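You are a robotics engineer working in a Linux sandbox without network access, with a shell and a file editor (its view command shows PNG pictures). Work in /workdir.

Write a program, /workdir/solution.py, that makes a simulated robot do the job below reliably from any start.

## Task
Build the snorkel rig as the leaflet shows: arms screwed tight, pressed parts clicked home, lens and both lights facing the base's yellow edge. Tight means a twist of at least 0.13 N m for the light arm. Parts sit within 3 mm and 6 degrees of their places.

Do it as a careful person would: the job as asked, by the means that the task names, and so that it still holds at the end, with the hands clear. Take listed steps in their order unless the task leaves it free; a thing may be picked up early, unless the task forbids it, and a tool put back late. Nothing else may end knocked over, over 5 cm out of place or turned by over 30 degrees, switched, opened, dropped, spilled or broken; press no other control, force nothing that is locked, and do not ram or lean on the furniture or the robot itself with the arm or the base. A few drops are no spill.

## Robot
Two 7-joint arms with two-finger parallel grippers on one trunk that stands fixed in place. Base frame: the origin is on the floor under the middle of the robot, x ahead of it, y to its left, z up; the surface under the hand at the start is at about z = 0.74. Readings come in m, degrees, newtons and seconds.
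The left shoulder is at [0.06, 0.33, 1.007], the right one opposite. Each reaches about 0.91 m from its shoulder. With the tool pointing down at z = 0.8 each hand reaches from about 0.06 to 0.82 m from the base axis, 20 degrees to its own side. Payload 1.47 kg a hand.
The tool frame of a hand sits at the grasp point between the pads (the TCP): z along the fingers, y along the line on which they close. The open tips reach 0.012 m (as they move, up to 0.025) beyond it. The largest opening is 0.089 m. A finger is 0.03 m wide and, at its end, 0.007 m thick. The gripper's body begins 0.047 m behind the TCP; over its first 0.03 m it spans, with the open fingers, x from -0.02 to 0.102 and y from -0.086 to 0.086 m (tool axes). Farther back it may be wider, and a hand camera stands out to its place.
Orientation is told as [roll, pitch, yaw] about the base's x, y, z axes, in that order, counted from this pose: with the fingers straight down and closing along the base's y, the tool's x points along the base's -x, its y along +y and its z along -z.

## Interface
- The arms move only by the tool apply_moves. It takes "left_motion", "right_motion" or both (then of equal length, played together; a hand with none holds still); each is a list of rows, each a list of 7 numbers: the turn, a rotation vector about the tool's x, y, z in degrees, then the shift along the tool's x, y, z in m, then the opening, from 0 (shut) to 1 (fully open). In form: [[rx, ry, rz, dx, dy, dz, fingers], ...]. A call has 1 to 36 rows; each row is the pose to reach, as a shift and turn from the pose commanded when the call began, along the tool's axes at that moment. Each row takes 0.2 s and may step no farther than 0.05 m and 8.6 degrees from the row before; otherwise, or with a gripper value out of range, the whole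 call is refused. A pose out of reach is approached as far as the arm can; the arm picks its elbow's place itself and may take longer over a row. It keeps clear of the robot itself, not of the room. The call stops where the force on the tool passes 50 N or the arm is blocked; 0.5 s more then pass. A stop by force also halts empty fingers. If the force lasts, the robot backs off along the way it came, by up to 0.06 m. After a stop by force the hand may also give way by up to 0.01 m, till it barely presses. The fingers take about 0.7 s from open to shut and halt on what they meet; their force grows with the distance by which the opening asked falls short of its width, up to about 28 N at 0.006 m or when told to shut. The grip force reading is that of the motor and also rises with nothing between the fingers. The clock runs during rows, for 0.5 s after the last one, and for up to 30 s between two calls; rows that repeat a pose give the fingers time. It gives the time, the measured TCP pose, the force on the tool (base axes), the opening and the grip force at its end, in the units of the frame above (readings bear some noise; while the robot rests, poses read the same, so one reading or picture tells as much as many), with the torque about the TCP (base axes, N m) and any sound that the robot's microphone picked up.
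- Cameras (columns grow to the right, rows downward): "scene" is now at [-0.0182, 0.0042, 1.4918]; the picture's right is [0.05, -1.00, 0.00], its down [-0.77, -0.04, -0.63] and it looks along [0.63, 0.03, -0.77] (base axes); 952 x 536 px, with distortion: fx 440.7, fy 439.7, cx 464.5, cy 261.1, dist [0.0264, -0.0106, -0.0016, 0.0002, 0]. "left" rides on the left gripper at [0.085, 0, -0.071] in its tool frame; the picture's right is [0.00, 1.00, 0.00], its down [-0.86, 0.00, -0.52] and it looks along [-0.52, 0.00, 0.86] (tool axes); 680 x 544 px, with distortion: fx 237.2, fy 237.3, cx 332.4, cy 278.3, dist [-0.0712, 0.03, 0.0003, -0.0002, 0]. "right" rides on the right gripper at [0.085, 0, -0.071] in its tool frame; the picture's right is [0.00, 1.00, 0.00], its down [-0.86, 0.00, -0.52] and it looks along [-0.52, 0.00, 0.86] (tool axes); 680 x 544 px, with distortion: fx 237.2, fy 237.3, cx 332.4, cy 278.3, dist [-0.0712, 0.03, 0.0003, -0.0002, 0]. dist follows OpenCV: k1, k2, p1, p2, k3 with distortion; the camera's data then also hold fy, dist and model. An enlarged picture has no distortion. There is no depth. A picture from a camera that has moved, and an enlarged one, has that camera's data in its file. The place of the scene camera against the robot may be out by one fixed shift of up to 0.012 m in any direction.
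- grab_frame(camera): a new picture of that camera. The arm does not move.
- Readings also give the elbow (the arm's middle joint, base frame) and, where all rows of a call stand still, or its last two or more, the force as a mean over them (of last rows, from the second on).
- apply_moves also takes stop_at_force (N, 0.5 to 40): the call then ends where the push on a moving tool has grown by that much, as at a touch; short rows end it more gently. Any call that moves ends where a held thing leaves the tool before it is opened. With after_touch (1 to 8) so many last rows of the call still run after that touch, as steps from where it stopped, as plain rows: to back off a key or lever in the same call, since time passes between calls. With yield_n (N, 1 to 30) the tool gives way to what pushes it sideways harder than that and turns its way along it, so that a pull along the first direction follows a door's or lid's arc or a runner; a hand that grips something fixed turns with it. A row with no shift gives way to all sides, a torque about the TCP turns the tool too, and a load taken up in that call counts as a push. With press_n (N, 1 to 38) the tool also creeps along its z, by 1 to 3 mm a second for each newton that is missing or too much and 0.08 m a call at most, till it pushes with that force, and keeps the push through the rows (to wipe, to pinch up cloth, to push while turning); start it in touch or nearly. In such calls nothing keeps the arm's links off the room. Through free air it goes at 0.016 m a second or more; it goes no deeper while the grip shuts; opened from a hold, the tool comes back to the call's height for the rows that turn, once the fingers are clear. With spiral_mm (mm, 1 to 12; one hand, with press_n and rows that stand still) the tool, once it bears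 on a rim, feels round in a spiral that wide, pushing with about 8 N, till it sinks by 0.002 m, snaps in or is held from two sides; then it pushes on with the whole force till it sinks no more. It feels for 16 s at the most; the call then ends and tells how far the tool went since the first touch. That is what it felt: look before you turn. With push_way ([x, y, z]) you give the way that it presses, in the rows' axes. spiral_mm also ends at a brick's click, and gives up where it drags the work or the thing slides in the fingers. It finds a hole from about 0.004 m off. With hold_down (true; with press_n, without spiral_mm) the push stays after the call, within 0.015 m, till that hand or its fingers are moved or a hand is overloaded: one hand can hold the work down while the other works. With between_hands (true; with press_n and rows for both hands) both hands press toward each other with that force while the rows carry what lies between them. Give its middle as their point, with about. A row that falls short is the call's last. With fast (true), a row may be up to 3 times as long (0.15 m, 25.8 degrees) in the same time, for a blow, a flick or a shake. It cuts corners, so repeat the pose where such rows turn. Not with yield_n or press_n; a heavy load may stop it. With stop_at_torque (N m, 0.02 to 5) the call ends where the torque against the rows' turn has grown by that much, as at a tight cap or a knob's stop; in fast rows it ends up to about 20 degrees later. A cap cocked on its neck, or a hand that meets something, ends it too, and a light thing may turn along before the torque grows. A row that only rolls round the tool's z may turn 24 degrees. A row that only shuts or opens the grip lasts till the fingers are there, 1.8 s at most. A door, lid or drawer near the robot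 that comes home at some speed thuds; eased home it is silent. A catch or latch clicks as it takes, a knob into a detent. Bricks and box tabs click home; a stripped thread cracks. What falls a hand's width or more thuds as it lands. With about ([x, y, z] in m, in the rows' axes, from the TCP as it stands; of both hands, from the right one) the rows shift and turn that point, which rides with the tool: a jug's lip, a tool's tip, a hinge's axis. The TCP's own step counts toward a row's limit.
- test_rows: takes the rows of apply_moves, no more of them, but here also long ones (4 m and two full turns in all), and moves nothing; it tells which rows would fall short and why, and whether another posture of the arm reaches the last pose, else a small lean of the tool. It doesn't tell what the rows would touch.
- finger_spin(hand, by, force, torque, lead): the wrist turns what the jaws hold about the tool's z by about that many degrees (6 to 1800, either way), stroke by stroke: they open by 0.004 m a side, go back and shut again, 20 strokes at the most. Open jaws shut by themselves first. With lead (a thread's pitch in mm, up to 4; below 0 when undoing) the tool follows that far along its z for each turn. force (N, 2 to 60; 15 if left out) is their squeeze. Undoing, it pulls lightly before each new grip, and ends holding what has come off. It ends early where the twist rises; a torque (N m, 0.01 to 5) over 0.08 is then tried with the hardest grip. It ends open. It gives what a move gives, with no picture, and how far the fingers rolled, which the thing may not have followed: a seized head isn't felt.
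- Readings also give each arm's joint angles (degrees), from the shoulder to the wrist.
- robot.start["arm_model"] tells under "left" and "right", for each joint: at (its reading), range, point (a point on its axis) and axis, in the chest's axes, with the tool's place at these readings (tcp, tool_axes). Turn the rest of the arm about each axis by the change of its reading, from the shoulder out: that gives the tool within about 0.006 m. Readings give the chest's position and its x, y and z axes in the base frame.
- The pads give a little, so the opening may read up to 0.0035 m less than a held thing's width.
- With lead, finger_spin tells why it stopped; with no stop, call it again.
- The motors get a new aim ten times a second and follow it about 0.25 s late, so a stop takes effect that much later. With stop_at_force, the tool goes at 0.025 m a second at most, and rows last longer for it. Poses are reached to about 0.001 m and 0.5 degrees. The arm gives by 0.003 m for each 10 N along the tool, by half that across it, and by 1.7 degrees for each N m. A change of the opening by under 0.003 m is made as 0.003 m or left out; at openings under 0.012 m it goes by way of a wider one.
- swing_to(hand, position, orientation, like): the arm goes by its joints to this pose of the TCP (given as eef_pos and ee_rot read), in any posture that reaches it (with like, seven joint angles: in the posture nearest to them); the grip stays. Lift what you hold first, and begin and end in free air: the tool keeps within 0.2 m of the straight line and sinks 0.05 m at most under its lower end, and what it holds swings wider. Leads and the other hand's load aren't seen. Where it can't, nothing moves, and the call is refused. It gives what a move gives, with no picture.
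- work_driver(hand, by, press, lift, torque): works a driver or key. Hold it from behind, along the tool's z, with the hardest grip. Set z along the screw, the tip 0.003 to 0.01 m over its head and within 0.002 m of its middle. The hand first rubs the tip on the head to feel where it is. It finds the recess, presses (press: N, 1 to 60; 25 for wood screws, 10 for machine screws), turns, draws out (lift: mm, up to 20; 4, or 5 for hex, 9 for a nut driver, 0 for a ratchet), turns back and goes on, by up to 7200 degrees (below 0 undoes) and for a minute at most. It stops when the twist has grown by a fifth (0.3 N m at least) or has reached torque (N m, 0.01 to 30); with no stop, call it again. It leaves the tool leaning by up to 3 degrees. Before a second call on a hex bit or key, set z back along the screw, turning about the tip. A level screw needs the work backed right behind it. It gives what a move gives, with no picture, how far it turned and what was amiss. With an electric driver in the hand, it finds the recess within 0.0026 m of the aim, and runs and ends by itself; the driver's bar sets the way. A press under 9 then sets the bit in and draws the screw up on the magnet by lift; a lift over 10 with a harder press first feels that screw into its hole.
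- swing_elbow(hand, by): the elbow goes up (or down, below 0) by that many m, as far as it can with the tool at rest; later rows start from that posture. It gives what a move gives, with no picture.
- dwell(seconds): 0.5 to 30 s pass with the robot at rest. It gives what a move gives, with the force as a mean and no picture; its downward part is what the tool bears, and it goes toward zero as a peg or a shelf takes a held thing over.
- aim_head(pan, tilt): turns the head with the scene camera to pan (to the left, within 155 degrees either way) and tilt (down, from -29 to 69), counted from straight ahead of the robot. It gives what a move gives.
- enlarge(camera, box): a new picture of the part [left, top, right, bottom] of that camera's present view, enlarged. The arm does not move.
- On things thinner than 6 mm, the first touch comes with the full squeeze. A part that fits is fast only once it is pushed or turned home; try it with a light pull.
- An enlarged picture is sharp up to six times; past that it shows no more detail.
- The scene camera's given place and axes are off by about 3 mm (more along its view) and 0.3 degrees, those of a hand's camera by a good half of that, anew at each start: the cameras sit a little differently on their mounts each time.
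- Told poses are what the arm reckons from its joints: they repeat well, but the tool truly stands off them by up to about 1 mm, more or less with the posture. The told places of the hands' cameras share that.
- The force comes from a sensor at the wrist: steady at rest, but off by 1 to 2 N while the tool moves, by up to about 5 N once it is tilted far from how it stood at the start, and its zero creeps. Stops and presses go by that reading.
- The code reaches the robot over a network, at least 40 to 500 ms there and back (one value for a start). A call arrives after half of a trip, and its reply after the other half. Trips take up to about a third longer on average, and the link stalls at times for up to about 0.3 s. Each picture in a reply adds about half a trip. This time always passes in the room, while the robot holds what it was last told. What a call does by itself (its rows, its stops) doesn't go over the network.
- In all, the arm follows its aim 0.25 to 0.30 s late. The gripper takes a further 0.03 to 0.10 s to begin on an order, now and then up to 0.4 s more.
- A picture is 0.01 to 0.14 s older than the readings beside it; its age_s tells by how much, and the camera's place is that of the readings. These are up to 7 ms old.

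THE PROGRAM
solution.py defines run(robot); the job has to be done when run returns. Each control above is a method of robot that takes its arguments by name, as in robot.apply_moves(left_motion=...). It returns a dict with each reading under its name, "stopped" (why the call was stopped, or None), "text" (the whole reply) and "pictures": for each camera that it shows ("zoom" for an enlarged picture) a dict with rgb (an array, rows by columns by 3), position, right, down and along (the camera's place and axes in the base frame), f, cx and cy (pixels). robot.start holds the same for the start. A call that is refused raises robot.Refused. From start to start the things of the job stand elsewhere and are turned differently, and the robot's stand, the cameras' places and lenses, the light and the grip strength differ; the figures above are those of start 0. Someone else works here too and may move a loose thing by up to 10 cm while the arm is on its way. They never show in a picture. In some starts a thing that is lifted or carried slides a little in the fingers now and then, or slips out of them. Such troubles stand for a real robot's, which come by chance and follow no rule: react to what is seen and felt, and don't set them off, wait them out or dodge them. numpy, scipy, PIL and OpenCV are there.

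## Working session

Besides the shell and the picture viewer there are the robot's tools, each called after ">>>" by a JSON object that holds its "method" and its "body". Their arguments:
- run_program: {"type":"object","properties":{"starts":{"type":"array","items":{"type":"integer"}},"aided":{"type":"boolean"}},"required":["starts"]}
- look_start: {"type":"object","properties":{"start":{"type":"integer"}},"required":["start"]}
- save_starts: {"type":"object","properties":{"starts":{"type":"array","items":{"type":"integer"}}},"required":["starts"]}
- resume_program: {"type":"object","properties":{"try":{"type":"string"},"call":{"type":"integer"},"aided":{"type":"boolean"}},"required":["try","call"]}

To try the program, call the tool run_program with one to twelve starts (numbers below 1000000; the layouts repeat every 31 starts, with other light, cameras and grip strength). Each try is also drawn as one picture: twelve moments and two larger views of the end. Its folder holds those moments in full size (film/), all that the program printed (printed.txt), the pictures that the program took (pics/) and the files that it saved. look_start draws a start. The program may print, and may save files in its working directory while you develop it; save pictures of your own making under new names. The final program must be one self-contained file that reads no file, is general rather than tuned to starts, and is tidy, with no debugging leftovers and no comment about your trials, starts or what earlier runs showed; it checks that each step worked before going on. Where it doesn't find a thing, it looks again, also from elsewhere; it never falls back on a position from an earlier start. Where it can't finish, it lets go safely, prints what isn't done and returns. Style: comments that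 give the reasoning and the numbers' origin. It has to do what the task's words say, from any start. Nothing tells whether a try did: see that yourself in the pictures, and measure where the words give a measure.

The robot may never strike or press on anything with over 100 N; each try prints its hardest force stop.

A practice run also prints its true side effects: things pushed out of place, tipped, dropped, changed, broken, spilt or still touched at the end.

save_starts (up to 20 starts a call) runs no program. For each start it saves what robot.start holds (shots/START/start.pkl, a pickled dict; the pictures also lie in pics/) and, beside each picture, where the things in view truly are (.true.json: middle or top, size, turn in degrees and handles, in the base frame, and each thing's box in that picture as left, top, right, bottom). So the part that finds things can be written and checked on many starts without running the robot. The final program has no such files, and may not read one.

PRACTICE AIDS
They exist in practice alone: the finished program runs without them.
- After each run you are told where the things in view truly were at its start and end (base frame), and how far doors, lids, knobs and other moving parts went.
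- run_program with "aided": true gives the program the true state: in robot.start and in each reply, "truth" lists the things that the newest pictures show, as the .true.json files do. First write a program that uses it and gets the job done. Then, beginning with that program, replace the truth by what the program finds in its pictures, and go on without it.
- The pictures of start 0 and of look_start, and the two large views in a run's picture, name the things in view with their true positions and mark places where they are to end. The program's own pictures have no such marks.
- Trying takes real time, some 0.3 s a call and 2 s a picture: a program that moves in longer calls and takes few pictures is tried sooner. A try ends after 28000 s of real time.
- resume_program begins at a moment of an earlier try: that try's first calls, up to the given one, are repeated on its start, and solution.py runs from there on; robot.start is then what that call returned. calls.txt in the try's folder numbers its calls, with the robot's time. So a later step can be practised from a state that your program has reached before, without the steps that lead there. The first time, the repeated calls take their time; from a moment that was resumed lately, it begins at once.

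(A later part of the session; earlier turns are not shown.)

```bash
cd /workdir; sed -n 255,278p src/50_work.py; cat src/40_plan.py
```

```text
            route = Route(bench, self.hands, thing, goal, barred=self.barred)
            if route.found:
                self.subject = thing
                return thing, route
        self.subject = loose[0] if loose else None
        self.barred = []
        raise Trouble(f"no grasp takes the {seat.kind.name} home")

    def take(self, thing, route):
        """Shuts the route's hand on a loose thing; tells whether it did, or has first to plan anew."""
        hand, kind = route.hand, thing.kind
        # How an askew thing lies takes two views to tell, and its grasp's own view may be a poor one.
        if not thing.views and self.bench.rested(thing, thing.pose) is None:
            points = carry(thing.pose, kind.rough.hull)
            if looker := self.hover(points, hands=[hand]) or self.hover(points):
                self.inspect(looker, thing)
                return False
        thing.lay(route.start, thing.views)
        planned = route.start @ route.grasp
        if not self.travel(hand, backed(planned, STANDOFF), planned, route.width + JAW_ROOM):
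            return False
        self.inspect(hand, thing)
        grasp = thing.pose @ route.grasp
        if distance(grasp, planned) > 0.008 or angle_between(grasp, planned) > 6:
# ----------------------------------------------------------------------------------------------
# Planning: where a hand fits, by which way it gets there, and which grasps take a part home
# ----------------------------------------------------------------------------------------------

STEEPEST = 56  # degrees of lean; beyond it the wrist comes down among the things on the table
STANDOFF = 0.06  # a hand looks at a part from this far back along its fingers
LIFT = 0.035  # clears the holders' pegs and slot, and the things' own neighbours
JAW_ROOM = 0.018  # the jaws open this much wider than a part to come over it
RELEASE = 0.009  # and this much to let it go
RELAY_COST = 4.0  # of putting a part down and taking it anew, on the scale of Hand.effort


def clearance(hand, T, width, cloud, load=None):
    """The least gap, up to 30 mm, between the cloud or the table and a hand at T with its load."""
    most = 0.03
    local = carry(inverse(T), cloud)
    near = local[(np.abs(local - (0.03, 0, -0.14)) < (0.125, 0.13, 0.2)).all(1)]
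    gripper = gripper_shape(round(min(width, WIDEST) / MM))
    gaps = [gripper.gap(near).min(initial=most), carry(T, gripper.hull)[:, 2].min() - TABLE_Z]
    # The elbow rides above the line from the shoulder, so a 75 mm sleeve round that line holds the forearm.
    for wrist in hand.wrists(T):
        way, high = hand.shoulder - wrist, cloud[cloud[:, 2] > min(wrist[2], hand.shoulder[2]) - 0.11] - wrist
        along = np.clip(high @ way / (way @ way), 0, 1)[:, None]
        gaps.append(np.linalg.norm(high - along * way, axis=1).min(initial=1.0) - 0.075)
    if load:
        shape, held = load
        local = carry(inverse(held), local)
        near = local[np.linalg.norm(local - shape.middle, axis=1) < shape.radius + most]
        gaps += [shape.gap(near).min(initial=most), carry(T @ held, shape.hull)[:, 2].min() - TABLE_Z]
    return min(gaps)


def backed(T, by):
    return T @ pose((0, 0, -by))


def find_way(hand, goal, cloud):
    """Poses, a row apart, that take a hand to the goal by the lowest way that leaves 20 mm of room.

    Failing that it is the roomiest way, and None if each would come within 4 mm of something.
    """
    start, width, load = hand.aim, hand.opening, hand.held and (hand.held.kind.rough, hand.hold)

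    def via(T, z, other=None):
        place = T[:3, 3] if other is None else other
        T = pose((*place[:2], max(z, T[2, 3])), T[:3, :3])
        for _ in range(30):
            if np.isfinite(hand.effort(T, rolls=False)):
                break
            T = shifted(T, 0.01 * unit((hand.shoulder - T[:3, 3]) * (1, 1, 0)))
        return T

    def ways():
        yield [goal]
        heights = np.arange(min(start[2, 3], goal[2, 3]) + 0.03, 1.2, 0.04)
        for z in heights:
            yield [via(start, z), goal]
            yield [via(goal, z), goal]
            yield [via(start, z), via(goal, z), goal]
        for z, x, y in itertools.product(heights[::2], (0.32, 0.45), (0.2, 0.4, 0.0)):
            yield [via(start, z), via(goal, z, (x, hand.side * y)), via(goal, z), goal]

    ends = [min(0.02, clearance(hand, T, width, cloud, load) - MM) for T in (start, goal)]
    best = (-np.inf, None)
    for corners in ways():
        worst = np.inf
        for T in hand.steps(corners, 0.015, 6.0):
            # Near either end there can be no more room than the end itself has.
            asked = min(0.02, *(room + 0.25 * distance(T, end) for room, end in zip(ends, (start, goal))))
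            gap = clearance(hand, T, width, cloud, load) if np.isfinite(hand.effort(T, 0.004, False)) else -1
            worst = min(worst, gap - asked if gap > min(asked, 4 * MM) else -np.inf)
            if worst <= best[0]:
                break
        if worst > best[0]:
            best = (worst, corners)
        if worst >= 0:
            break
    return best[1] and hand.steps(best[1])


class Route:
    """The cheapest chain of grasps that takes a part from where it is to one of its seats.

    Each link is one hand with one grasp. Between links the part rests on a free spot of the table,
    which lets it change hands, come into easy reach or be turned over by up to twice STEEPEST.
    All poses are first costed by reach alone; only those on the best chain are checked for room,
    and the chain is sought anew till all of it has been checked.

    It gives hand, grasp (the tool in the part's frame), width, start (the part's pose, spun to
    suit), end (where that grasp takes it) and final (whether that is a seat). Without a seat it
    ends on a free spot.
    """

    def __init__(self, bench, hands, thing, seat, holder=None, barred=()):
        kind = self.kind = thing.kind
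        self.hands, self.seat, self.cloud = hands, seat, bench.cloud(thing)
        grasps = ([(inverse(holder.hold), holder.width, holder.firmness, 0)] if holder else []) + kind.grasps
        self.tools, self.widths, self.firmness, self.ranks = (np.array(column) for column in zip(*grasps))
        starts = [] if holder else [thing.pose @ same for same in kind.alike]
        seats = [seat.pose(bench) @ spin for spin in kind.spins] if seat else []
        rests = [T for spot in bench.free_spots(thing) for T in kind.all_yaws(kind.stable, spot, TABLE_Z, 30)]
        groups = [[T @ spin for spin in kind.spins if abs((T @ spin)[2, 1]) < 0.1 or kind.period] for T in rests]
        self.poses = np.array([*starts, *seats, *itertools.chain(*groups)])
        self.first_seat, self.first_rest = len(starts), len(starts) + len(seats)
        self.node = np.repeat(np.arange(len(groups)), [len(group) for group in groups])
        self.cost = self.costs()
        self.checked = np.zeros(self.cost.shape, bool)
        for hand, T in barred:
            self.bar(hand, T)
        self.found = self.solve(holder)

    def costs(self):
        """cost[pose, hand, grasp] from lean, reach, the wrist's turn and the table alone."""
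        cost = np.full((len(self.poses), len(self.hands), len(self.tools)), np.inf)
        p, g = np.nonzero(-self.poses[:, 2, :3] @ self.tools[:, :3, 2].T > np.cos(np.radians(STEEPEST)))
        tools = self.poses[p] @ self.tools[g]
        tips = tools[:, 2, 3] + tools[:, 2, 2] * tip_reach(self.widths[g])
        low = tips - 0.015 * np.abs(tools[:, 2, 0]) - (self.widths[g] / 2 + 0.012) * np.abs(tools[:, 2, 1])
        seated = (p >= self.first_seat) & (p < self.first_rest)
        lean = np.degrees(np.arccos(np.clip(-tools[:, 2, 2], -1, 1)))
        easy = self.seat.lean if self.seat else 1
        # The hand's camera stands out so far that it is the first to meet the table on that side.
        low = np.minimum(low, tools[:, 2] @ (0.114, 0, -0.055, 1))
        # A shallow grip lets a part swivel; a leaning hand is worse at a seat than over the table.
        own = 0.008 / self.firmness[g] + 0.5 * self.ranks[g] + (lean / np.where(seated, easy, 45)) ** 2
        # A part that lies off the table rests on something, be it known or not; the tips keep to half its height.
        floors = np.array([carry(T, self.kind.shape.hull)[:, 2].min() for T in self.poses[:self.first_seat]] + [TABLE_Z])
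        floor = (TABLE_Z + np.maximum(floors[np.minimum(p, self.first_seat)], TABLE_Z)) / 2
        own[(low < floor + 1.2 * MM) | seated & ((lean > 1.8 * easy + 3) | (self.firmness[g] < 5 * MM))] = np.inf
        raised = tools.copy()
        raised[:, 2, 3] += np.where(seated, self.seat.travel + 0.02 if self.seat else 0, LIFT)
        for h, hand in enumerate(self.hands):
            cost[p, h, g] = own + np.max([hand.effort(T) for T in (tools, raised, backed(tools, STANDOFF))], 0)
        return cost

    def bar(self, hand, T):
        """Rules out tool poses close to one that failed."""
        tools = self.poses[:, None] @ self.tools
        close = (np.linalg.norm(tools[..., :3, 3] - T[:3, 3], axis=-1) < 0.03) \
            & ((tools[..., :3, :3] * T[:3, :3]).sum((-1, -2)) > 1 + 2 * np.cos(np.radians(22)))
        self.cost[:, self.hands.index(hand)][close] = np.inf

    def crowding(self, p, h, g):
        """What it costs that a hand has little room at this pose; infinite if it has none."""
        hand, part, width = self.hands[h], self.poses[p], self.widths[g]
        T = part @ self.tools[g]
        own = carry(part, self.kind.cloud)
        if clearance(hand, T, width + RELEASE, own) < 0.5 * MM:
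            return np.inf
        if self.first_seat <= p < self.first_rest:
            tests = [(T, width), (T, width + RELEASE), (backed(T, 0.03), width + RELEASE),
                     (shifted(T, self.seat.travel / 2 * UP), width)]
            least, ample = 1.2 * MM, 1.2 * MM
        else:
            if p >= self.first_rest and self.kind.rough.gap(carry(inverse(part), self.cloud)).min() < 0.02:
                return np.inf
            tests = [(backed(T, by), width + JAW_ROOM) for by in (0, 0.025, STANDOFF)] + [(shifted(T, LIFT * UP), width)]
            least, ample = 1.2 * MM, 8 * MM
        gap = np.inf
        for T, opening in tests:
            gap = min(gap, clearance(hand, T, opening, self.cloud))
            if gap < least:
                return np.inf
        return 1.5 * max(0.0, 1 - gap / ample)

    def chain(self, holder):
        """The best chain by the present costs, as (pose, hand, grasp) numbers for each taking and leaving."""
        starts, seats, rests = np.split(self.cost, [self.first_seat, self.first_rest])
        bounds = np.flatnonzero(np.diff(self.node, prepend=-1))
        nodes = np.minimum.reduceat(rests, bounds) if len(rests) else rests
        taking = starts.min(0, initial=np.inf)
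        if holder:
            taking[self.hands.index(holder), 0] = 0.0
        # leaving[k]: the cost from holding the part in some grasp on, with k more rests on the way.
        leaving, onward = [seats.min(0, initial=np.inf)], [None]
        for k in range(4):
            onward.append(RELAY_COST + (nodes + leaving[k]).min((1, 2)) if self.seat or k else np.zeros(len(nodes)))
            leaving.append((nodes + onward[-1][:, None, None]).min(0, initial=np.inf))
            totals = [(taking + cost).min() for cost in leaving]
            if min(totals) < RELAY_COST * (k + 2):
                break
        k = int(np.argmin(totals))
        if not np.isfinite(totals[k]):
            return None
        h, g = np.unravel_index((taking + leaving[k]).argmin(), taking.shape)
        links = [] if holder else [(starts[:, h, g].argmin(), h, g)]
        while k > 0:
            node = (nodes[:, h, g] + onward[k]).argmin()
            rows = self.first_rest + np.flatnonzero(self.node == node)
            links.append((rows[self.cost[rows, h, g].argmin()], h, g))
            k -= 1
            if not self.seat and k == 0:
                return links
            h, g = np.unravel_index((nodes[node] + leaving[k]).argmin(), taking.shape)
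            links.append((rows[self.cost[rows, h, g].argmin()], h, g))
        return [*links, (self.first_seat + seats[:, h, g].argmin(), h, g)]

    def solve(self, holder):
        while links := self.chain(holder):
            unchecked = [link for link in links if not self.checked[link]]
            for link in unchecked:
                self.cost[link] += self.crowding(*link)
                self.checked[link] = True
            if not unchecked:
                p, h, g = links[0 if holder else 1]
                self.hand, self.grasp = self.hands[h], self.tools[g]
                self.width, self.firm = self.widths[g], self.firmness[g]
                self.start, self.end, self.final = self.poses[links[0][0]], self.poses[p], p < self.first_rest
                return True
        return False
```

```bash
cd /workdir; cat src/15_parts.py
```

```text
# ----------------------------------------------------------------------------------------------
# The parts of the kit
#
# Sizes are in mm, measured on the kit with the hand cameras. Each part's frame stands on its
# bottom with z up, x along the base and -y toward the yellow edge, as the leaflet has it.
# ----------------------------------------------------------------------------------------------

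# Hue and its tolerance (degrees), then the ranges of saturation and value, measured on the kit
# with each camera's colours scaled so that the green table reads TABLE_RGB. The greys have no hue:
# they are told from the table by their tint and from each other mostly by their outlines.
TABLE_RGB = np.array([146.0, 160.0, 140.0])
COLOURS = {
    "orange": (24, 7, (0.80, 1.0), (0.15, 1.0)),
    "wood": (26, 7, (0.45, 0.76), (0.15, 0.8)),
    "red": (4, 11, (0.45, 1.0), (0.15, 1.0)),
    "yellow": (47, 7, (0.50, 1.0), (0.25, 1.0)),
    "green": (78, 18, (0.46, 1.0), (0.10, 1.0)),
    "teal": (173, 18, (0.38, 1.0), (0.10, 0.8)),
    "blue": (213, 12, (0.45, 1.0), (0.10, 1.0)),
    "purple": (280, 18, (0.27, 1.0), (0.10, 0.9)),
    "black": (0, 180, (0.0, 1.0), (0.0, 0.20)),
    "slate": (0, 180, (0.0, 0.25), (0.08, 0.40)),
    "steel": (0, 180, (0.0, 0.24), (0.2, 1.0)),
    "clear": (0, 180, (0.0, 0.16), (0.28, 0.65)),
    "white": (0, 180, (0.0, 0.17), (0.36, 1.0)),
}
COLOUR_INDEX = {name: i for i, name in enumerate(COLOURS)}


def base_shape(s):
    s.box((-125, 125), (-40, 40), (0, 10), "slate", 1.5).box((-70, 70), (-42, -35.5), (4.7, 10.2), "yellow", 0.3)
    for side in (-1, 1):
        s.rod(5, (10, 100), "steel", (100 * side, 0, 0)).rod(4, (100, 114), "steel", (100 * side, 0, 0), chamfer=1.15)
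        s.box((44.2 * side, 47.2 * side), (-20.2, 20.2), (8, 17), "steel", 0.3)
    s.box((-47.2, 47.2), (20.2, 23.2), (8, 17), "steel", 0.3)
    for x in ((-47.2, -32.5), (16.5, 47.2)):
        s.box(x, (-23.2, -20.2), (8, 17), "steel", 0.3)


def housing_shape(s):
    for side in (-1, 1):
        s.box((-43, 43), (19 * side, 15.8 * side), (0, 42), "clear", 0.4)
        s.box((43 * side, 39.8 * side), (-15.8, 15.8), (0, 42), "clear", 0.4)
        s.box((-8 + 21.4 * side, -8 + 19.2 * side), (-32, -19), (0, 30), "black", 0.3)
        for y in ((-32, -29.6), (-23.6, -19)):
            s.box((-8 + 14.5 * side, -8 + 19.2 * side), y, (0, 30), "black", 0.3)
    s.box((23.85, 26.5), (-15.8, 15.8), (3.2, 40), "clear", 0.4)
    s.box((-39.8, 39.8), (-15.8, 15.8), (0, 3.2), "clear", weight=0)
    s.box((-27.2, 11.2), (-32, -19), (0, 3.2), "black", 0.3)
    s.rod(14.2, (-23.5, -19), None, (-8, 0, 21), axis=1, weight=0.3)


def camera_shape(s):
    s.box((-31, 31), (-12.1, 15), (0, 52), "white", 2.9)
    s.rod(5, (51, 52.4), "red", (18, 1.5, 0)).rod(11.3, (-14.6, -11), "black", (1.5, 0, 20), axis=1)
    s.box((-25, 25), (14, 15.2), (8, 44), "black", weight=0.3)


def cartridge_shape(s):
    s.box((-6, 6), (-14.5, 14.5), (0, 52), "purple", 1.2)


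def lid_shape(s):
    s.box((-46.7, 46.7), (-22.7, 22.7), (0, 22.8), "teal", 1.0)
    s.box((-21.5, 21.5), (-11.6, 11.6), (22, 25.7), "black", 0.3)


def filter_shape(s):
    s.box((-17.5, 17.5), (-2.55, 2.55), (0, 35.3), "red", 0.5).box((-10.5, 10.5), (-2.45, 2.45), (34.5, 68), "red", 0.5)


def grip_shape(s):
    s.turned([(0, 0), (13.6, 0), (15, 1.4), (15, 84.6), (5.4, 84.6), (0, 84.6)], "blue")


def bar_shape(s):
    s.box((-116, 116), (-14, 14), (0, 8), "steel", 0.7).rod(4.9, (8, 17), "steel", chamfer=0.8)
    for x in (-100, 100):
        s.rod(5.9, (7.9, 8.05), None, (x, 0, 0))


def arm_shape(s):
    s.rod(13, (0, 15.5)).rod(7.87, (15.5, 103.1), "black").rod(5, (103.1, 114.2), "steel", chamfer=1.2)


def float_shape(s):
    s.turned([(0, 0), (22, 0), (23, 1), (23, 41), (22, 42), (9.8, 42), (8.6, 40.8), (0, 40.8)], "orange")


def level_shape(s):
    s.rod(13.1, (0, 6.6), "black").rod(13, (6.6, 14.9), "green")
    s.rod(13.1, (14.9, 16.4), chamfer=0.7).rod(11, (16.3, 16.5), "green")


def light_shape(s):
    barrel = [(0, -30.5), (14.4, -30.5), (16, -29), (16, 28), (13, 31), (0, 31)]
    s.turned(barrel, "yellow", (0, 0, 29), axis=1).rod(16.4, (-29, -16), "black", (0, 0, 29), axis=1)
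    s.turned([(0, 0), (10.1, 0), (11, 0.9), (11, 20), (0, 20)], "black").rod(5.3, (-0.05, 0.1))


def stand_shape(s):
    s.box((-35, 35), (-25, 25), (0, 16), "wood", 0.5)


def board_shape(s):
    s.box((-70, 70), (-98, 98), (0, 12), "wood", 1.0)


def rest_shape(s):
    s.box((-59, 59), (-11, 11), (0, 4), "wood")
    for x in (-65, 65):
        s.box((x - 6, x + 6), (-25, 25), (0, 14), "wood", 0.5)


def leaflet_shape(s):
    s.box((-212.5, 212.5), (0, 3), (0, 303), "white")
    for depth in (15, 40, 70, 100):  # the wedge that it leans on, in steps
        s.box((-210, 210), (3, depth), (0.6 * depth, 300 - 1.73 * depth), weight=0)


def tip_reach(width):
    """How far the fingertips stand beyond the TCP at an opening, as felt on the table."""
    return np.interp(width / MM, (30, 45, 60, 75, 89), (24.6, 23.4, 21, 17.2, 12)) * MM


@functools.cache
def finger_shape(opening):
    """Both fingers in the tool frame at an opening in whole mm, as the hand cameras show them on average:
    pad, plate and rib, whose edges are exact, and the links behind them, which only hide things."""
    half, tip = opening / 2, tip_reach(opening * MM) / MM - 1.4

    def build(s):
        for side in (-1, 1):
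            s.box((-14.5, 14.8), (side * half, side * (half + 2.6)), (tip - 36, tip + 0.1), None, 0.3)
            s.box((-14.7, 15.3), (side * (half + 2.4), side * (half + 7.6)), (tip - 39, tip - 0.1), None, 0.5)
            s.box((-8, 8.2), (side * (half + 7), side * (half + 13.7)), (tip - 39, tip - 6), None, 0.3)
            s.box((-15, 15), (side * (half + 2), side * (half + 40)), (tip - 70, tip - 32), weight=0)
    return Shape(build, 1.0)


@functools.cache
def gripper_shape(opening):
    """The room that a hand takes up in its tool frame at an opening in whole mm, measured in the head camera.

    All but the fingers is drawn some 5 mm too large, since it is known less well.
    """
    half, tip = opening / 2, tip_reach(opening * MM) / MM
    elbow, elbow_z = 57 + 0.41 * opening, -33 - 0.33 * opening

    def build(s):
        for side in (-1, 1):
            s.box((-15, 15), (side * half, side * (half + 7.5)), (tip - 39, tip))
            s.box((-8, 8), (side * (half + 7), side * (half + 13.5)), (tip - 55, tip - 8))
            s.box((-15, 15), (side * half, side * (half + 17)), (tip - 58, tip - 37))
            s.box((-12, 12), (side * (half + 15), side * (half + elbow + 15) / 2), (-90, tip - 42))
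            s.box((-12, 12), (side * 40, side * elbow), (-100, (tip - 42 + elbow_z) / 2))
        s.box((-30, 30), (-55, 55), (-80, -44)).box((-59, 42), (-55, 55), (-135, -75))
        s.box((68, 114), (-20, 20), (-105, -55)).box((30, 95), (-20, 20), (-128, -85))
        s.rod(60, (-310, -130))
    return Shape(build, 200.0)


X, Y, Z = np.eye(3)
BLOCK_SIDES = (Y, -Y, X, -X, Z)
DEPTHS = np.array([5.5, 8.5, 11.5, 16, 22, 30, 42]) * MM  # how far the tips may pass over a face
HAND_EYE = np.array([0.085, 0, -0.071])  # a hand's camera in its tool frame, by the robot's description


def resting(down):
    """The rotation that lays a part with this direction of its own pointing down."""
    return Rotation.align_vectors([-UP], [unit(down)])[0].as_matrix()


class Kind:
    """One sort of thing: its shapes, the colour to seek it by, the ways it can lie and be held.

    period is the turn about its z after which it is the same again (0 if round); a tube is also the
    same upside down. usual and fallen name its own directions that may point down as it is laid out,
    and after a fall; it is put down only in a stable way. raised is how high its holder stands it; an
    askew kind seldom lies level; a soft one gives in the jaws; from the blind side its turn can't be told.
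    A half turn about one of the flips leaves its outline as it was, but not the marks on its faces.
    A pinch is a closing axis and the block (x, y, z ranges) between the two faces that the pads
    may press on; on a round part these faces are lines. The first pinch is the best.
    """

    def __init__(self, name, build, colour, count=1, period=360, usual=(-Z,), fallen=(), stable=(), pinches=(),
                 raised=0.0, tube=False, askew=False, soft=False, blind=(0, 0, 0), flips=()):
        self.name, self.colour, self.count, self.period = name, colour, count, period
        self.raised, self.askew, self.soft = raised * MM, askew, soft
        self.usual, self.fallen = [resting(d) for d in usual], [resting(d) for d in fallen]
        self.stable = [resting(d) for d in stable] or self.usual + self.fallen
        self.tumbled = [resting(turn(UP, round_about) @ turn(Y, over) @ -Z) for over in range(22, 180 if fallen and not tube else 90, 22)
                        for round_about in spaced(0, period, 25 / np.sin(np.radians(over)))]
        self.shape = Shape(build, 2.0 if name != "leaflet" else 8.0)
        self.rough = Shape(build, min(max(3.0, self.shape.radius / MM / 20), 8.0))
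        self.cloud = np.vstack([self.rough.hull[::2], self.rough.patches[:, :3]])
        self.spins = [pose(rotation=turn(UP, angle)) for angle in range(0, 360, period or 15)]
        self.alike = self.spins + [pose((0, 0, self.shape.top), turn(X, 180)) @ spin for spin in self.spins if tube]
        self.flips = [pose(self.shape.middle, turn(axis, 180)) @ pose(-self.shape.middle) for axis in flips]
        self.downs = np.array([-(R @ same[:3, :3])[2] for R in self.stable + self.fallen for same in self.alike])
        self.grasps = [(T, width, firmness, rank + 3 * (unit(carry(T, HAND_EYE) - self.shape.middle) @ blind > 0.85))
                       for rank, pinch in enumerate(pinches) for T, width, firmness in self.grasps_on(*pinch)]

    @staticmethod
    def grasps_on(axis, *block):
        """(tool pose in the part's frame, width, firmness) for every way round to pinch this block.

        Firmness is the depth of the grip, but far less on a mere stub or off the part's middle, where
        a push would tip it. A stub may also lie near a corner of the pads, which lets a leaning hand
        reach down to it. A low part can be turned over with the pads' corners off the table only
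        between leans of 35 and 55 degrees, and no more than 4.8 mm deep. A plate that lies flat is taken by
        its edges with those corners, which end 1.4 mm over the table.
        """
        low, high = np.array(block, float).T * MM
        middle, size = (low + high) / 2, high - low
        face = np.stack(np.meshgrid(*np.linspace(low, high, 25).T), -1).reshape(-1, 3) - middle
        width, stub, plate = size @ axis, size.max() < 0.012, axis[1] == 0 and 0 < size[1] < 6 * MM
        turning = (35, 145, 215, 325) if not stub and (size * (1 - axis)).max() < 0.02 else ()
        for closing, angle in itertools.product((axis, -axis), (*range(0, 360, 10), *turning)):
            along = turn(closing, angle) @ (Y if axis[2] else -Z)
            across = np.cross(closing, along)
            axes, tips = np.c_[across, closing, along], along * tip_reach(width)
            for aside, depth in itertools.product((-0.01, 0, 0.01) if stub else (0,), DEPTHS if angle % 10 == 0 else [0.0048]):
                covered = face[np.abs(face @ across - aside) < 0.012] @ along
                if depth < np.ptp(covered) + 0.012:
                    tcp = middle + across * aside + along * (covered.min() + depth) - tips
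                    firmness = min(depth, 6 * MM) / 2 if stub else depth / 10 if abs(middle[0]) > 0.02 else depth
                    yield pose(tcp, axes), width, firmness
            if plate and abs(along[1]) > 0.5:
                down = Y * np.sign(along[1])
                corner = 0.015 * across * np.sign(round(across @ down, 3))
                yield pose(middle + down * (size[1] / 2 - 1.4 * MM) - corner - tips, axes), width, 3 * MM

    def nearest_alike(self, T, other):
        """Of the poses that leave the thing as it is at T, the one that is turned least from another."""
        return min((T @ same for same in self.alike), key=lambda P: angle_between(P, other))

    def lying(self, rotation, x, y, floor):
        """Its pose with this rotation and its middle over (x, y), resting on a level floor."""
        lowest = (self.shape.hull @ rotation[2]).min()
        middle = rotation @ self.shape.middle
        return pose((x - middle[0], y - middle[1], floor - lowest), rotation)

    def all_yaws(self, rotations, place, floor, step=None):
        """Poses at a place for these rotations, by default in steps that move its ends by some 5 mm."""
        step = step or np.clip(np.degrees(5 * MM / self.shape.radius), 3, 10)
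        return [self.lying(turn(UP, yaw) @ R, *place[:2], floor) for R in rotations
                for yaw in np.arange(0, max(self.period, 1) if abs(R[2, 2]) > 0.999 else 360, step)]


def round_pinch(radius, z):
    return [(Y, (0, 0), (-radius, radius), z)]


# In the order in which they are sought: plain and large things first, so that the greys are
# looked for only where nothing else explains the picture.
KINDS = {kind.name: kind for kind in (
    Kind("leaflet", leaflet_shape, "white", usual=[turn(X, 30) @ -Z]),
    Kind("base", base_shape, "slate"),
    Kind("float", float_shape, "orange", 4, 0, fallen=[X], pinches=round_pinch(23, (0, 42)), tube=True),
    Kind("grip", grip_shape, "blue", 2, 0, fallen=[X], pinches=round_pinch(14.9, (0, 84.6)), tube=True, soft=True),
    Kind("lid", lid_shape, "teal", 1, 180, fallen=(Z, Y, X), flips=[X],
         pinches=[(Y, (-45, 45), (-22.7, 22.7), (0, 23)), (Z, (-45, 45), (-22, 22), (0, 25))]),
    Kind("cartridge", cartridge_shape, "purple", 1, 180, fallen=(X, Y),
         pinches=[(axis, (-6, 6), (-14.5, 14.5), (0, 52)) for axis in (X, Y)]),
    Kind("level", level_shape, "green", 1, 0, fallen=(X, Z), flips=[X], pinches=round_pinch(13, (0, 16.5))),
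    # A light rests on its barrel and its socket, 80 degrees over, unless it leans or its bezel's ribs hold it.
    Kind("light", light_shape, "yellow", 2, usual=[turn(Y, a) @ -Z for a in (80, -80, 55, -55, 105, -105, 135, -135, 165, -165)],
         fallen=(-Z, Y, -Y), pinches=[(Y, (-9, 9), (-31, 31), (20, 38)), (X, (-16, 16), (-14, 27), (29, 29))],
         stable=(-Z, Y, -Y, turn(Y, 80) @ -Z, turn(Y, -80) @ -Z), askew=True, blind=Z, flips=[Z]),
    Kind("filter", filter_shape, "red", 1, 180, fallen=(Y, X, turn(Y, -12) @ X), raised=6,
         pinches=[(axis, (-10.6, 10.6), (-2.45, 2.45), (38, 68)) for axis in (Y, X)]
         + [(Y, (-17.5, 17.5), (-2.55, 2.55), (0, 35))]),
    Kind("board", board_shape, "wood", 1, 180),
    Kind("stand", stand_shape, "wood", 1, 180),
    Kind("rest", rest_shape, "wood", 1, 180),
    Kind("arm", arm_shape, "black", 2, 0, fallen=[turn(Y, -3.4) @ X], raised=12, pinches=round_pinch(7.8, (20, 104))),
    # The bar may lie with one edge on a block of its rest.
    Kind("bar", bar_shape, "steel", 1, 180, usual=(-Z, turn(X, 16) @ -Z), stable=[-Z], askew=True,
         pinches=[(Y, (-15, 15), (-14, 14), (0, 8)), (X, (-4.9, 4.9), (0, 0), (8, 17))]),
    Kind("camera", camera_shape, "white", fallen=BLOCK_SIDES, flips=(X, Y, Z),
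         pinches=[(axis, (-31, 31), (-15, 15), (0, 52)) for axis in (Y, X)]),
    # The filter's holder leaves the housing's front bare only above it and at the cartridge's end.
    Kind("housing", housing_shape, "clear", fallen=BLOCK_SIDES,
         pinches=[(Y, (-43, 43), (-19, 19), (31, 42)), (Y, (19, 43), (-19, 19), (0, 42)),
                  (Z, (-43, 43), (-19, 19), (0, 42))]),
)}


class Seat:
    """Where a part belongs on the base (mm), and how it goes there.

    It slides the last travel mm in or on the receiver, an earlier seat's part or else the base, and
    then rests, is pressed or is screwed. The receiver's edges within span mm of the mouths (in the
    part's frame) are what the hand aims by. lean is the hand's lean that costs as much as a limit.
    """

    def __init__(self, name, place, travel, span, receiver=None, fixing=None, lean=18.0, mouths=None):
        self.kind, self.place, self.receiver = KINDS[name], pose(np.array(place) * MM), receiver
        self.travel, self.span, self.fixing, self.lean = travel * MM, span * MM, fixing, lean
        self.mouths = np.array(mouths or [(0, 0, travel)]) * MM
        self.thing = None

    def pose(self, bench):
        """Its pose in the room, by where the receiver actually sits."""
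        if self.receiver is None:
            return bench.base.pose @ self.place
        return self.receiver.thing.pose @ inverse(self.receiver.place) @ self.place

    def zone(self, bench):
        return carry(self.pose(bench), self.mouths), self.span

    def rise(self, bench, T):
        """How far over this seat a part at T is, if it is in line with it by the job's 3 mm and 6 degrees."""
        home = self.pose(bench)
        T = self.kind.nearest_alike(T, home)
        shift = (T - home)[:3, 3]
        turned = angle_between(home, T) if self.kind.period else lean_of(T)
        return shift[2] if np.hypot(*shift[:2]) < 3 * MM and turned < 6 else np.inf


def leaflet_seats():
    """The seats of the leaflet's steps 2 to 10, in its order."""
    posts = (-100, 100)
    housing = Seat("housing", (0, 0, 11), 6, 60, fixing="press")
    bar = Seat("bar", (0, 0, 95.5), 18.5, 25, mouths=[(x, 0, 18.5) for x in posts])
    arms = [Seat("arm", (x, 0, 104), 10, 25, fixing="screw", lean=0.5) for x in posts]
    return [
        housing,
        Seat("cartridge", (33.15, 0, 14.8), 38.5, 35, housing),
        Seat("camera", (-8, 0, 14.8), 38.5, 45, housing),
        Seat("lid", (0, 0, 47.2), 20, 55, housing, "press"),
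        Seat("filter", (-8, -26.6, 14.4), 56, 32, housing, mouths=[(0, 0, 27)]),
        *(Seat("grip", (x, 0, 11), 103, 30) for x in posts),
        bar,
        *arms,
        *(Seat("float", (x, 0, z), 218 - z, 40, arm) for z in (120, 162) for x, arm in zip(posts, arms)),
        Seat("level", (0, 0, 104), 8.5, 30, bar, "press"),
        *(Seat("light", (x, 0, 207.5), 10.7, 20, arm, "press", lean=32) for x, arm in zip(posts, arms)),
    ]
```

```bash
cd /workdir; cat src/28_bench.py; cat dev/nd; cat dev/x_drop.py
```

```text
# ----------------------------------------------------------------------------------------------
# What is known of the table and the things on it
# ----------------------------------------------------------------------------------------------

FOUND, SURE = 0.5, 0.65  # scores: a wrong thing or pose stays under the first, a right one mostly passes the second
FURNITURE = ("leaflet", "board", "stand", "rest")
ON_TABLE, ASKEW = stiffness((0.3, 0.3, 5), (6, 6, 0.3)), stiffness(8, (6, 6, 0.3))
CLOSE_FLAT, CLOSE_ASKEW = stiffness((0.3, 0.3, 5), (6, 6, 0.5)), stiffness(8, 7)

# Rounds of a search: the score that counts, how many of the usual, fallen and tumbled ways of lying
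# are tried, at how many patches of the thing's colour, and how far round each (in the thing's radii).
FROM_AFAR = ((0.7, 1, 5, 0.6), (0.6, 1, 5, 0.6), (0.6, 2, 5, 0.6), (FOUND, 2, 5, 0.6), (FOUND, 1, 5, 1.0))
FROM_NEAR = ((0.75, 2, 3, 0.9), (FOUND, 3, 2, 0.9))


def lowered(kind, T, eye, floor=TABLE_Z):
    """T slid along the line of sight, which a picture tells least about, till the thing touches a level floor."""
    way = eye - carry(T, kind.shape.middle)
    return shifted(T, way / way[2] * (floor - carry(T, kind.shape.hull)[:, 2].min()))


class Thing:
    """A thing of the kit: loose at a pose, mounted at a seat (a pose on the base), or neither:
    then it is in a hand or not found."""

    def __init__(self, kind, base=None):
        self.kind, self.base = kind, base
        self.loose = self.seat = None
        self.views = []  # finders of the hands' cameras, since it came to lie where it is
        self.last = None  # its likeliest pose while it is lost

    @property
    def pose(self):
        if self.seat is None:
            return self.loose
        return None if self.base.pose is None else self.base.pose @ self.seat

    @property
    def body(self):
        return self.kind.shape, self.pose

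    @property
    def middle(self):
        return carry(self.pose, self.kind.shape.middle)

    def lay(self, T, views=()):
        self.loose, self.views = T, list(views)
        if T is not None:
            self.last = None

    def lose(self, last):
        self.loose, self.views, self.last = None, [], last


class Bench:
    def __init__(self):
        self.base = Thing(KINDS["base"])
        self.things = [self.base] + [Thing(kind, self.base) for kind in KINDS.values() if kind.name != "base"
                                     for _ in range(kind.count)]
        self.rim = None
        self.covered = np.zeros((0, 3))  # points of the table that the head doesn't see bare
        self.strays = []  # point clouds of what the head sees there and can't name
        self.mistaken = []  # (kind, place) of finds that a close look didn't bear out

    def all(self, *names):
        return [thing for thing in self.things if thing.kind.name in names]

    def placed(self, *without):
        return [thing for thing in self.things if thing.pose is not None and thing not in without]

    def missing(self):
        return [thing for thing in self.things
                if thing.loose is None and thing.seat is None and thing.kind.name not in FURNITURE]

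    def bodies(self, *without):
        return [thing.body for thing in self.placed(*without)]

    def riders(self, thing, T):
        """The mounted parts that come along if this thing is at T: none but for the base."""
        return [(other.kind.shape, T @ other.seat) for other in self.things
                if other.seat is not None and thing is self.base]

    def inland(self, points):
        """How far inside the table's rim each point lies."""
        return np.array([cv2.pointPolygonTest(self.rim, (float(p[0]), float(p[1])), True) for p in points])

    def rested(self, thing, T, eye=None):
        """T set exactly as the thing has to rest there, or None if it may be leaning on something.

        Clear of all else it lies on the table in one of its few ways. Among other things only standing
        upright is sure: on the table or a holder, or at any height in a seat of the rig.
        """
        kind, floor = thing.kind, TABLE_Z
        points, middle = carry(T, kind.rough.hull), carry(T, kind.shape.middle)
        if all(shape.gap(carry(inverse(P), points)).min() > 8 * MM for shape, P in self.bodies(thing)):
            down = T[:3, :3] @ kind.downs[(kind.downs @ T[2, :3]).argmin()]
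            flat = pose(middle, resting(down) @ T[:3, :3]) @ pose(-kind.shape.middle)
            return lowered(kind, flat, middle + UP if eye is None else eye) if down[2] < np.cos(np.radians(160)) else None
        for name, height in (("stand", 6), ("board", 12), ("base", 10)):
            holder, = self.all(name)
            if holder is not thing and holder.pose is not None:
                if holder.kind.shape.gap(carry(inverse(holder.pose), [[*T[:2, 3], TABLE_Z + 5 * MM]])) < 0:
                    floor = max(TABLE_Z + height * MM, T[2, 3] if name == "base" else 0)
        return upright(*T[:2, 3], floor, yaw_of(T)) if lean_of(T) < 3 and abs(T[2, 3] - floor) < 3 * MM else None

    def cloud(self, *without):
        """Points on all that a hand could hit, the wall behind the table included."""
        ends = self.rim[np.argsort(self.rim[:, 0])[2:]]
        wall = [(*xy, z) for xy in np.linspace(*ends, 40) for z in np.arange(TABLE_Z, 1.3, 0.04)]
        lost = [carry(thing.last, thing.kind.cloud) for thing in self.missing() if thing.last is not None]
        known = [carry(thing.pose, thing.kind.cloud) for thing in self.placed(*without)]
        return np.vstack([wall, *known, *lost, *self.strays])

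    def free_spots(self, *without, count=6):
        """Places with room to put a part down, seen to be bare, near the robot where both hands get at them."""
        spots = level_grid((0.3, 0.62), (-0.5, 0.5), 0.02).reshape(-1, 3)
        room = np.minimum(cKDTree(self.cloud(*without)[:, :2]).query(spots[:, :2])[0], self.inland(spots))
        unsure = cKDTree(self.covered).query(spots)[0] < 0.05
        merit = np.minimum(room, 0.11) - 0.15 * np.hypot(spots[:, 0] - 0.4, 0.5 * spots[:, 1]) - 0.1 * unsure
        merit[room < 0.05] = -np.inf
        picks = []
        while len(picks) < count and np.isfinite(merit.max()):
            picks.append(spots[merit.argmax()])
            merit[np.linalg.norm(spots - picks[-1], axis=1) < 0.1] = -np.inf
        return picks

    def find_table(self, finder):
        """Takes the table's rim, and the leaflet from the wide patch of table that it hides."""
        grid = level_grid((0.1, 1.25), (-0.85, 0.85), 5 * MM)

        def largest(mask, rows, columns):
            mask = cv2.morphologyEx(mask.astype(np.uint8), cv2.MORPH_OPEN, np.ones((rows, columns), np.uint8))
            _, labels, stats, _ = cv2.connectedComponentsWithStats(mask, connectivity=4)
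            return labels == 1 + stats[1:, 4].argmax() if len(stats) > 1 else mask > 0
        top = largest(finder.bare(grid), 5, 5)
        self.rim = cv2.boxPoints(cv2.minAreaRect(grid[top][:, :2].astype(np.float32)))
        within = (self.inland(grid.reshape(-1, 3)) > 0.02).reshape(top.shape)
        patch = grid[largest(within & ~top, 9, 61)]
        if len(patch):
            leaflet, = self.all("leaflet")
            kind, foot = leaflet.kind, patch[patch[:, 0] < patch[:, 0].min() + 0.05]
            T = pose((foot[:, 0].min(), foot[:, 1].mean(), TABLE_Z), turn(UP, -90) @ kind.usual[0])
            fits = [fit([finder.view], [(kind.shape, shifted(T, by))], stiffness((1, 1, 5), (20, 20, 1)), 0.012)[0]
                    for by in level_grid((-0.18, 0.1), (-0.06, 0.061), 0.015, 0).reshape(-1, 3)]
            leaflet.lay(max(fits, key=lambda P: finder.rating(kind, P, [])))

    def review(self, finder):
        """Notes where the table is bare; gives the loose things that the view no longer shows at their places."""
        grid = level_grid((0.24, 0.7), (-0.58, 0.58), 5 * MM)
        self.covered = grid[cv2.dilate(finder.bare(grid).astype(np.uint8), np.ones((2, 2))) == 0]

        def gone(thing):
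            others = self.bodies(thing)
            T, _ = fit([finder.view], [thing.body], stiffness(1, 3), 3 * MM, others)
            score, in_sight = finder.score(thing.kind, T, others)
            return in_sight > 0.3 and (score < 0.45 or distance(T, thing.pose) > 0.008)
        return [thing for thing in self.placed(*self.all("leaflet")) if thing.seat is None and gone(thing)]

    def settled(self, kind, T, eye):
        """T slid along the line of sight till the thing rests on the table, the base or a wooden holder."""
        if kind.name in FURNITURE or kind.name == "base" or kind.raised and lean_of(T) < 20:
            return T
        holders = [thing.body for thing in self.all("board", "stand", "rest", "base") if thing.pose is not None]
        for height in range(17):
            T = lowered(kind, T, eye, TABLE_Z + height * MM)
            if all(shape.gap(carry(inverse(P) @ T, kind.rough.hull)).min() > -1.5 * MM for shape, P in holders):
                break
        return T

    def clashes(self, kind, T):
        """Whether a part at this pose would sit deep inside another. Holders don't count: heights are found later."""
        points, middle = carry(T, kind.rough.patches[:, :3]), carry(T, kind.shape.middle)
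        return kind.colour != "wood" and any(
            thing.kind is kind and np.linalg.norm(thing.middle - middle) < 0.02
            or (thing.kind.shape.gap(carry(inverse(thing.pose), points)) < 0).mean() > 0.04
            for thing in self.placed() if thing.kind.colour != "wood")

    def seek(self, finder, things, rounds):
        """Seeks these things anew. The surest finds are taken first, as they explain rival patches away.

        What isn't found stays where it was believed to be: an obstacle, and a place to look at closely.
        From afar it takes a good score to overrule what a hand's camera has seen.
        """
        believed, tried, eye = {thing: (thing.loose, thing.views) for thing in things}, {}, finder.view.eye
        for thing in things:
            thing.lay(None)
        for (least, ways, seeds, width), thing in itertools.product(rounds, things):
            if thing.loose is not None:
                continue
            kind, known = thing.kind, self.bodies()
            best = (max(least, 0.75) if believed[thing][1] and rounds is FROM_AFAR else least, None)
            rivals, last = finder.rivals(kind, known), believed[thing][0] if thing.last is None else thing.last
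            wrong = [place for other, place in self.mistaken if other is kind and rounds is FROM_AFAR]
            for way, place in itertools.product(range(ways), finder.seeds(kind, rivals, self.rim)[:seeds]):
                key = (kind.name, way, width, *np.round(place[:2] / 0.01))
                if key not in tried:
                    rotations = (kind.usual, kind.fallen, kind.tumbled)[way]
                    poses = kind.all_yaws(rotations, place, TABLE_Z + kind.raised * (way == 0), 15 * (way == 2))
                    spread = ASKEW if way or kind.askew else ON_TABLE
                    tried[key] = [fit([finder.view], [(kind.shape, self.settled(kind, T, eye))], spread, 5 * MM, known)[0]
                                  for T in finder.search(kind, poses, max(0.02, width * kind.shape.radius), rivals)]
                for T in tried[key]:
                    # A thing seldom tips over unless it was dropped, and seldom gets much over 10 cm away.
                    doubt = way * (0.12 if thing.last is None and rounds is FROM_AFAR else 0.03)
                    doubt += 0 if last is None else 0.3 * max(0.0, distance(T, last) - 0.12)
                    rating = finder.rating(kind, T, known + self.riders(thing, T), rivals) - doubt
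                    fresh = all(np.linalg.norm(carry(T, kind.shape.middle) - place) > 0.015 for place in wrong)
                    if rating > best[0] and fresh and not self.clashes(kind, T):
                        best = (rating, T)
                if best[0] > 0.8:
                    break
            thing.lay(best[1])
        for thing, (T, views) in believed.items():
            if thing.loose is not None:
                thing.lay(self.settled(thing.kind, thing.loose, eye))
            elif T is not None and not (thing.kind.count > 1 and self.clashes(thing.kind, T)):
                thing.lay(T, views)

    def pin_down(self, finder, thing, radius):
        """Takes a loose thing's exact pose from a close view, about radius from where it was; gives its score."""
        kind, before, others = thing.kind, thing.pose, self.bodies(thing)
        sure = 0.85 if kind.askew else SURE  # a light's barrel fits however it is rolled

        def fitted(T, views, spread=CLOSE_ASKEW):
            T, _ = fit([each.view for each in views], [(kind.shape, T)], spread, 5 * MM, others)
            ratings = [each.rating(kind, T, others) for each in views]
            return min(ratings[0], np.mean(ratings)), T, views

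        def flat(starts, views):
            poses = [P for P in (self.rested(thing, T, finder.view.eye) for T in starts) if P is not None]
            return max((fitted(P, views, CLOSE_FLAT) for P in poses), key=first, default=(-1, before, []))

        def climbed(starts, views):
            """A free fit can bend to the picture's errors, so it has to be clearly better than a flat one.
            Edges pull only from a few mm away, so it is also begun tipped to each side."""
            level = flat(starts, views)
            if level[0] > sure:
                return level
            best = max((fitted(T, views) for T in starts), key=first)
            tip = np.clip(6 * MM / kind.shape.radius, 0.06, 0.2)
            for _ in range(3):
                about = carry(best[1], kind.shape.middle)
                tipped = max((fitted(nudged(best[1], np.r_[way * tip, 0, 0, 0], about), views)
                              for way in (X, -X, Y, -Y)), key=first)
                if tipped[0] < best[0] + 0.01:
                    break
                best = tipped
            level = max(level, flat([best[1]], views), key=first)
            return level if level[0] > best[0] - 0.08 else best

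        @functools.cache
        def nearby():
            poses = kind.all_yaws([before[:3, :3], *(kind.usual if kind.askew else [])], carry(before, kind.shape.middle),
                                  carry(before, kind.shape.hull)[:, 2].min())
            return [before, *finder.search(kind, poses, radius, finder.rivals(kind, others))]

        @functools.cache
        def otherwise():
            self.seek(finder, [thing], FROM_NEAR)
            return [before if thing.pose is None else thing.pose]

        def sought(views):
            best = climbed([before], views) if len(views) > 1 else (-1, before, [])
            for starts in (nearby, otherwise):
                if best[0] < sure:
                    found = climbed(starts(), views)
                    best = found if found[0] > best[0] + 0.08 else best
            return best

        # Earlier views tell what one alone can't, but count only as long as the thing hasn't moved.
        score, T, views = sought([finder, *thing.views[:2]])
        if score < FOUND and len(views) > 1:
            score, T, views = sought([finder])
        for flipped in [T @ flip for flip in kind.flips]:
            if fitted(flipped, views)[0] > score and (found := climbed([flipped], views))[0] > score + 0.03:
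                score, T, views = found
        thing.lay(kind.nearest_alike(T, before), views)
        return score
#!/bin/bash
# compact notable lines
W=${W:-150} /workdir/dev/nt "$@" | grep -v "SPIRAL\|NOGO.*slipped\|== " | sed 's/TROUBLE the \(.*\) slipped out of the hand/slip \1/; s/ at \[\([-0-9 ]*\)\]y.* [0-9]*\/[0-9]*$/ \1/'
# dev only: opens the jaws in mid-carry
_follow=Hand.follow; _D=dict(rng=None,done=set())
def _dropper(s,poses):
    b=_S['b']
    if _D['rng'] is None: _D['rng']=np.random.default_rng(int(abs(sum(s.robot.start['left_joint angles']))*10)+DROP_SEED)
    if s.held and len(poses)>=4 and id(s.held) not in _D['done']:
        _D['done'].add(id(s.held)); rng=_D['rng']
        if rng.random()<DROP_P.get(s.held.kind.name,DROP_P['*']):
            k=rng.integers(0,min(len(poses)-2,30)); ps=poses[:k+4]; rows=s.rows(ps)
            for r in rows[k:]: r[6]=min(1,(s.width+.008)/WIDEST)
            say('DROP',s.held.kind.name,'at',ft(poses[k]),f'{k}/{len(poses)}')
            s.read(s.robot.apply_moves(**{f'{s.name}_motion':rows})); s.aim=ps[-1]; s.play([s.aim])
    return _follow(s,poses)
Hand.follow=_dropper
```

```bash
cd /workdir; dev/nd 020_start39 020_start36 020_start45 | cut -c1-220
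```

```text
## 020_start39
22c14 SEEK far 13s #1
260c141 DROP filter 505 -145 896
265c143 slip filter
270c150 SEEK far 1s filter:0.94 [500.8 -169.5 743.3]y46.3l89.6 err[-1.8 -1 1.5]t90/90 #29
317c169 TROUBLE the jaws missed the filter
345c181 TROUBLE no grasp takes the filter home
395c201 TROUBLE the jaws missed the filter
402c208 SEEK far 1s filter:0.93 [503.6 -169.9 743 ]y52.4l89.7 moved4 err[-1.3 -1.2 1.2]t90/90 #40
470c236 LOW inspect filter r d[14 6.2 -0.1]r[0 0 0] 0.24 n1 err[-14 -9.8 31.9]t90/0 #46
470c236 TROUBLE the filter isn't where it was
481c243 SEEK far 1s filter:0.85 [327.5 -432.9 757.3]y35.9l83.6 err[-11.7 8.9 19.1]t90/84 #47
724c359 DROP bar 611 39 955
729c361 slip bar
733c367 SEEK far 2s bar:0.81 [610 30.5 745.5]y-74.0l14.7 err[-1 0.3 5.7]y-1t0/15 #74
814c408 DROP arm 549 195 917
818c410 slip arm
823c417 SEEK far 1s arm:0.73 [550.2 225.3 753.5]y119.3l92.0 #86
1324c606 DROP level 521 -154 896
1331c608 slip level
1335c614 SEEK far 0s level:0.87 [529.6 -205.2 740 ]y0.0l0.0 err[-0.4 -2.2 0.3]t0/0 #132
1488c702 DROP light 376 50 995
1494c704 slip light
1502c710 SEEK far 1s light:0.82 [232.5 311.1 753.9]y59.8l79.4 err[-1.5 1.7 3.1]t80/79 #151
1593c747 END cpu255
## 020_start36
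22c14 SEEK far 16s arm:0.62 housing:0.64 #1
181c88 DROP camera 553 -215 870
184c90 slip camera
188c96 SEEK far 1s camera:0.75 [558 -212.1 740 ]y-113.4l0.1 err[2.3 -1.2 0.2]y-0t0/0 #17
443c232 DROP bar 433 -15 852
446c234 slip bar
449c240 SEEK far 1s bar:0.86 [436.7 7.8 741.9]y0.3l1.8 err[-0.4 2 2.4]y0t0/2 #52
680c320 DROP arm 528 103 914
684c322 slip arm
687c328 SEEK far 0s arm:0.83 [544 124.3 752 ]y-0.0l0.1 err[-7.1 0.3 12.1]t0/0 #72
837c372 DROP float 616 -175 1048
842c374 slip float
846c380 SEEK far 0s float:0.92 [630 -186.4 740 ]y-0.0l0.1 err[2 -1.4 0 ]t0/0 #83
1162c557 DROP light 382 165 801
1170c559 slip light
1176c565 SEEK far 1s light:0.89 [312.5 218.1 751.2]y87.0l79.8 #125
1266c604 END cpu209
## 020_start45
23c14 SEEK far 17s rest:0.65 #1
84c31 DROP housing 454 -48 945
98c33 slip housing
102c39 SEEK far 1s housing:0.63 [432.6 -61.1 749 ]y154.0l0.1 err[-4.6 2.8 3 ]y2t9/0 #5
240c107 DROP camera 527 -250 910
246c109 slip camera
249c115 SEEK far 4s filter:0.59 [461.9 -271.4 746 ]y105.6l0.0 moved23 err[-6.1 1.6 0 ]y-1t7/0 stand:0.82 [470.7 -271.4 740 ]y106.4l0.0 moved15 camera:
464c231 DROP grip 639 -33 919
469c233 slip grip
473c239 SEEK far 0s grip:0.83 [609.9 -29.7 754.9]y137.0l88.8 err[0.1 0.3 0.8]t90/89 #52
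1054c450 LOW mouth arm d[0.2 -0.2 0 ]r[0 0 0] met0.40 #101
1247c553 SLID hold light w61.9 d[1.1 -0.2 4.1]r[-0.7 0 -0.5] [0.5 0.94] #123
1329c601 TROUBLE the light has moved
1416c642 END cpu221
```

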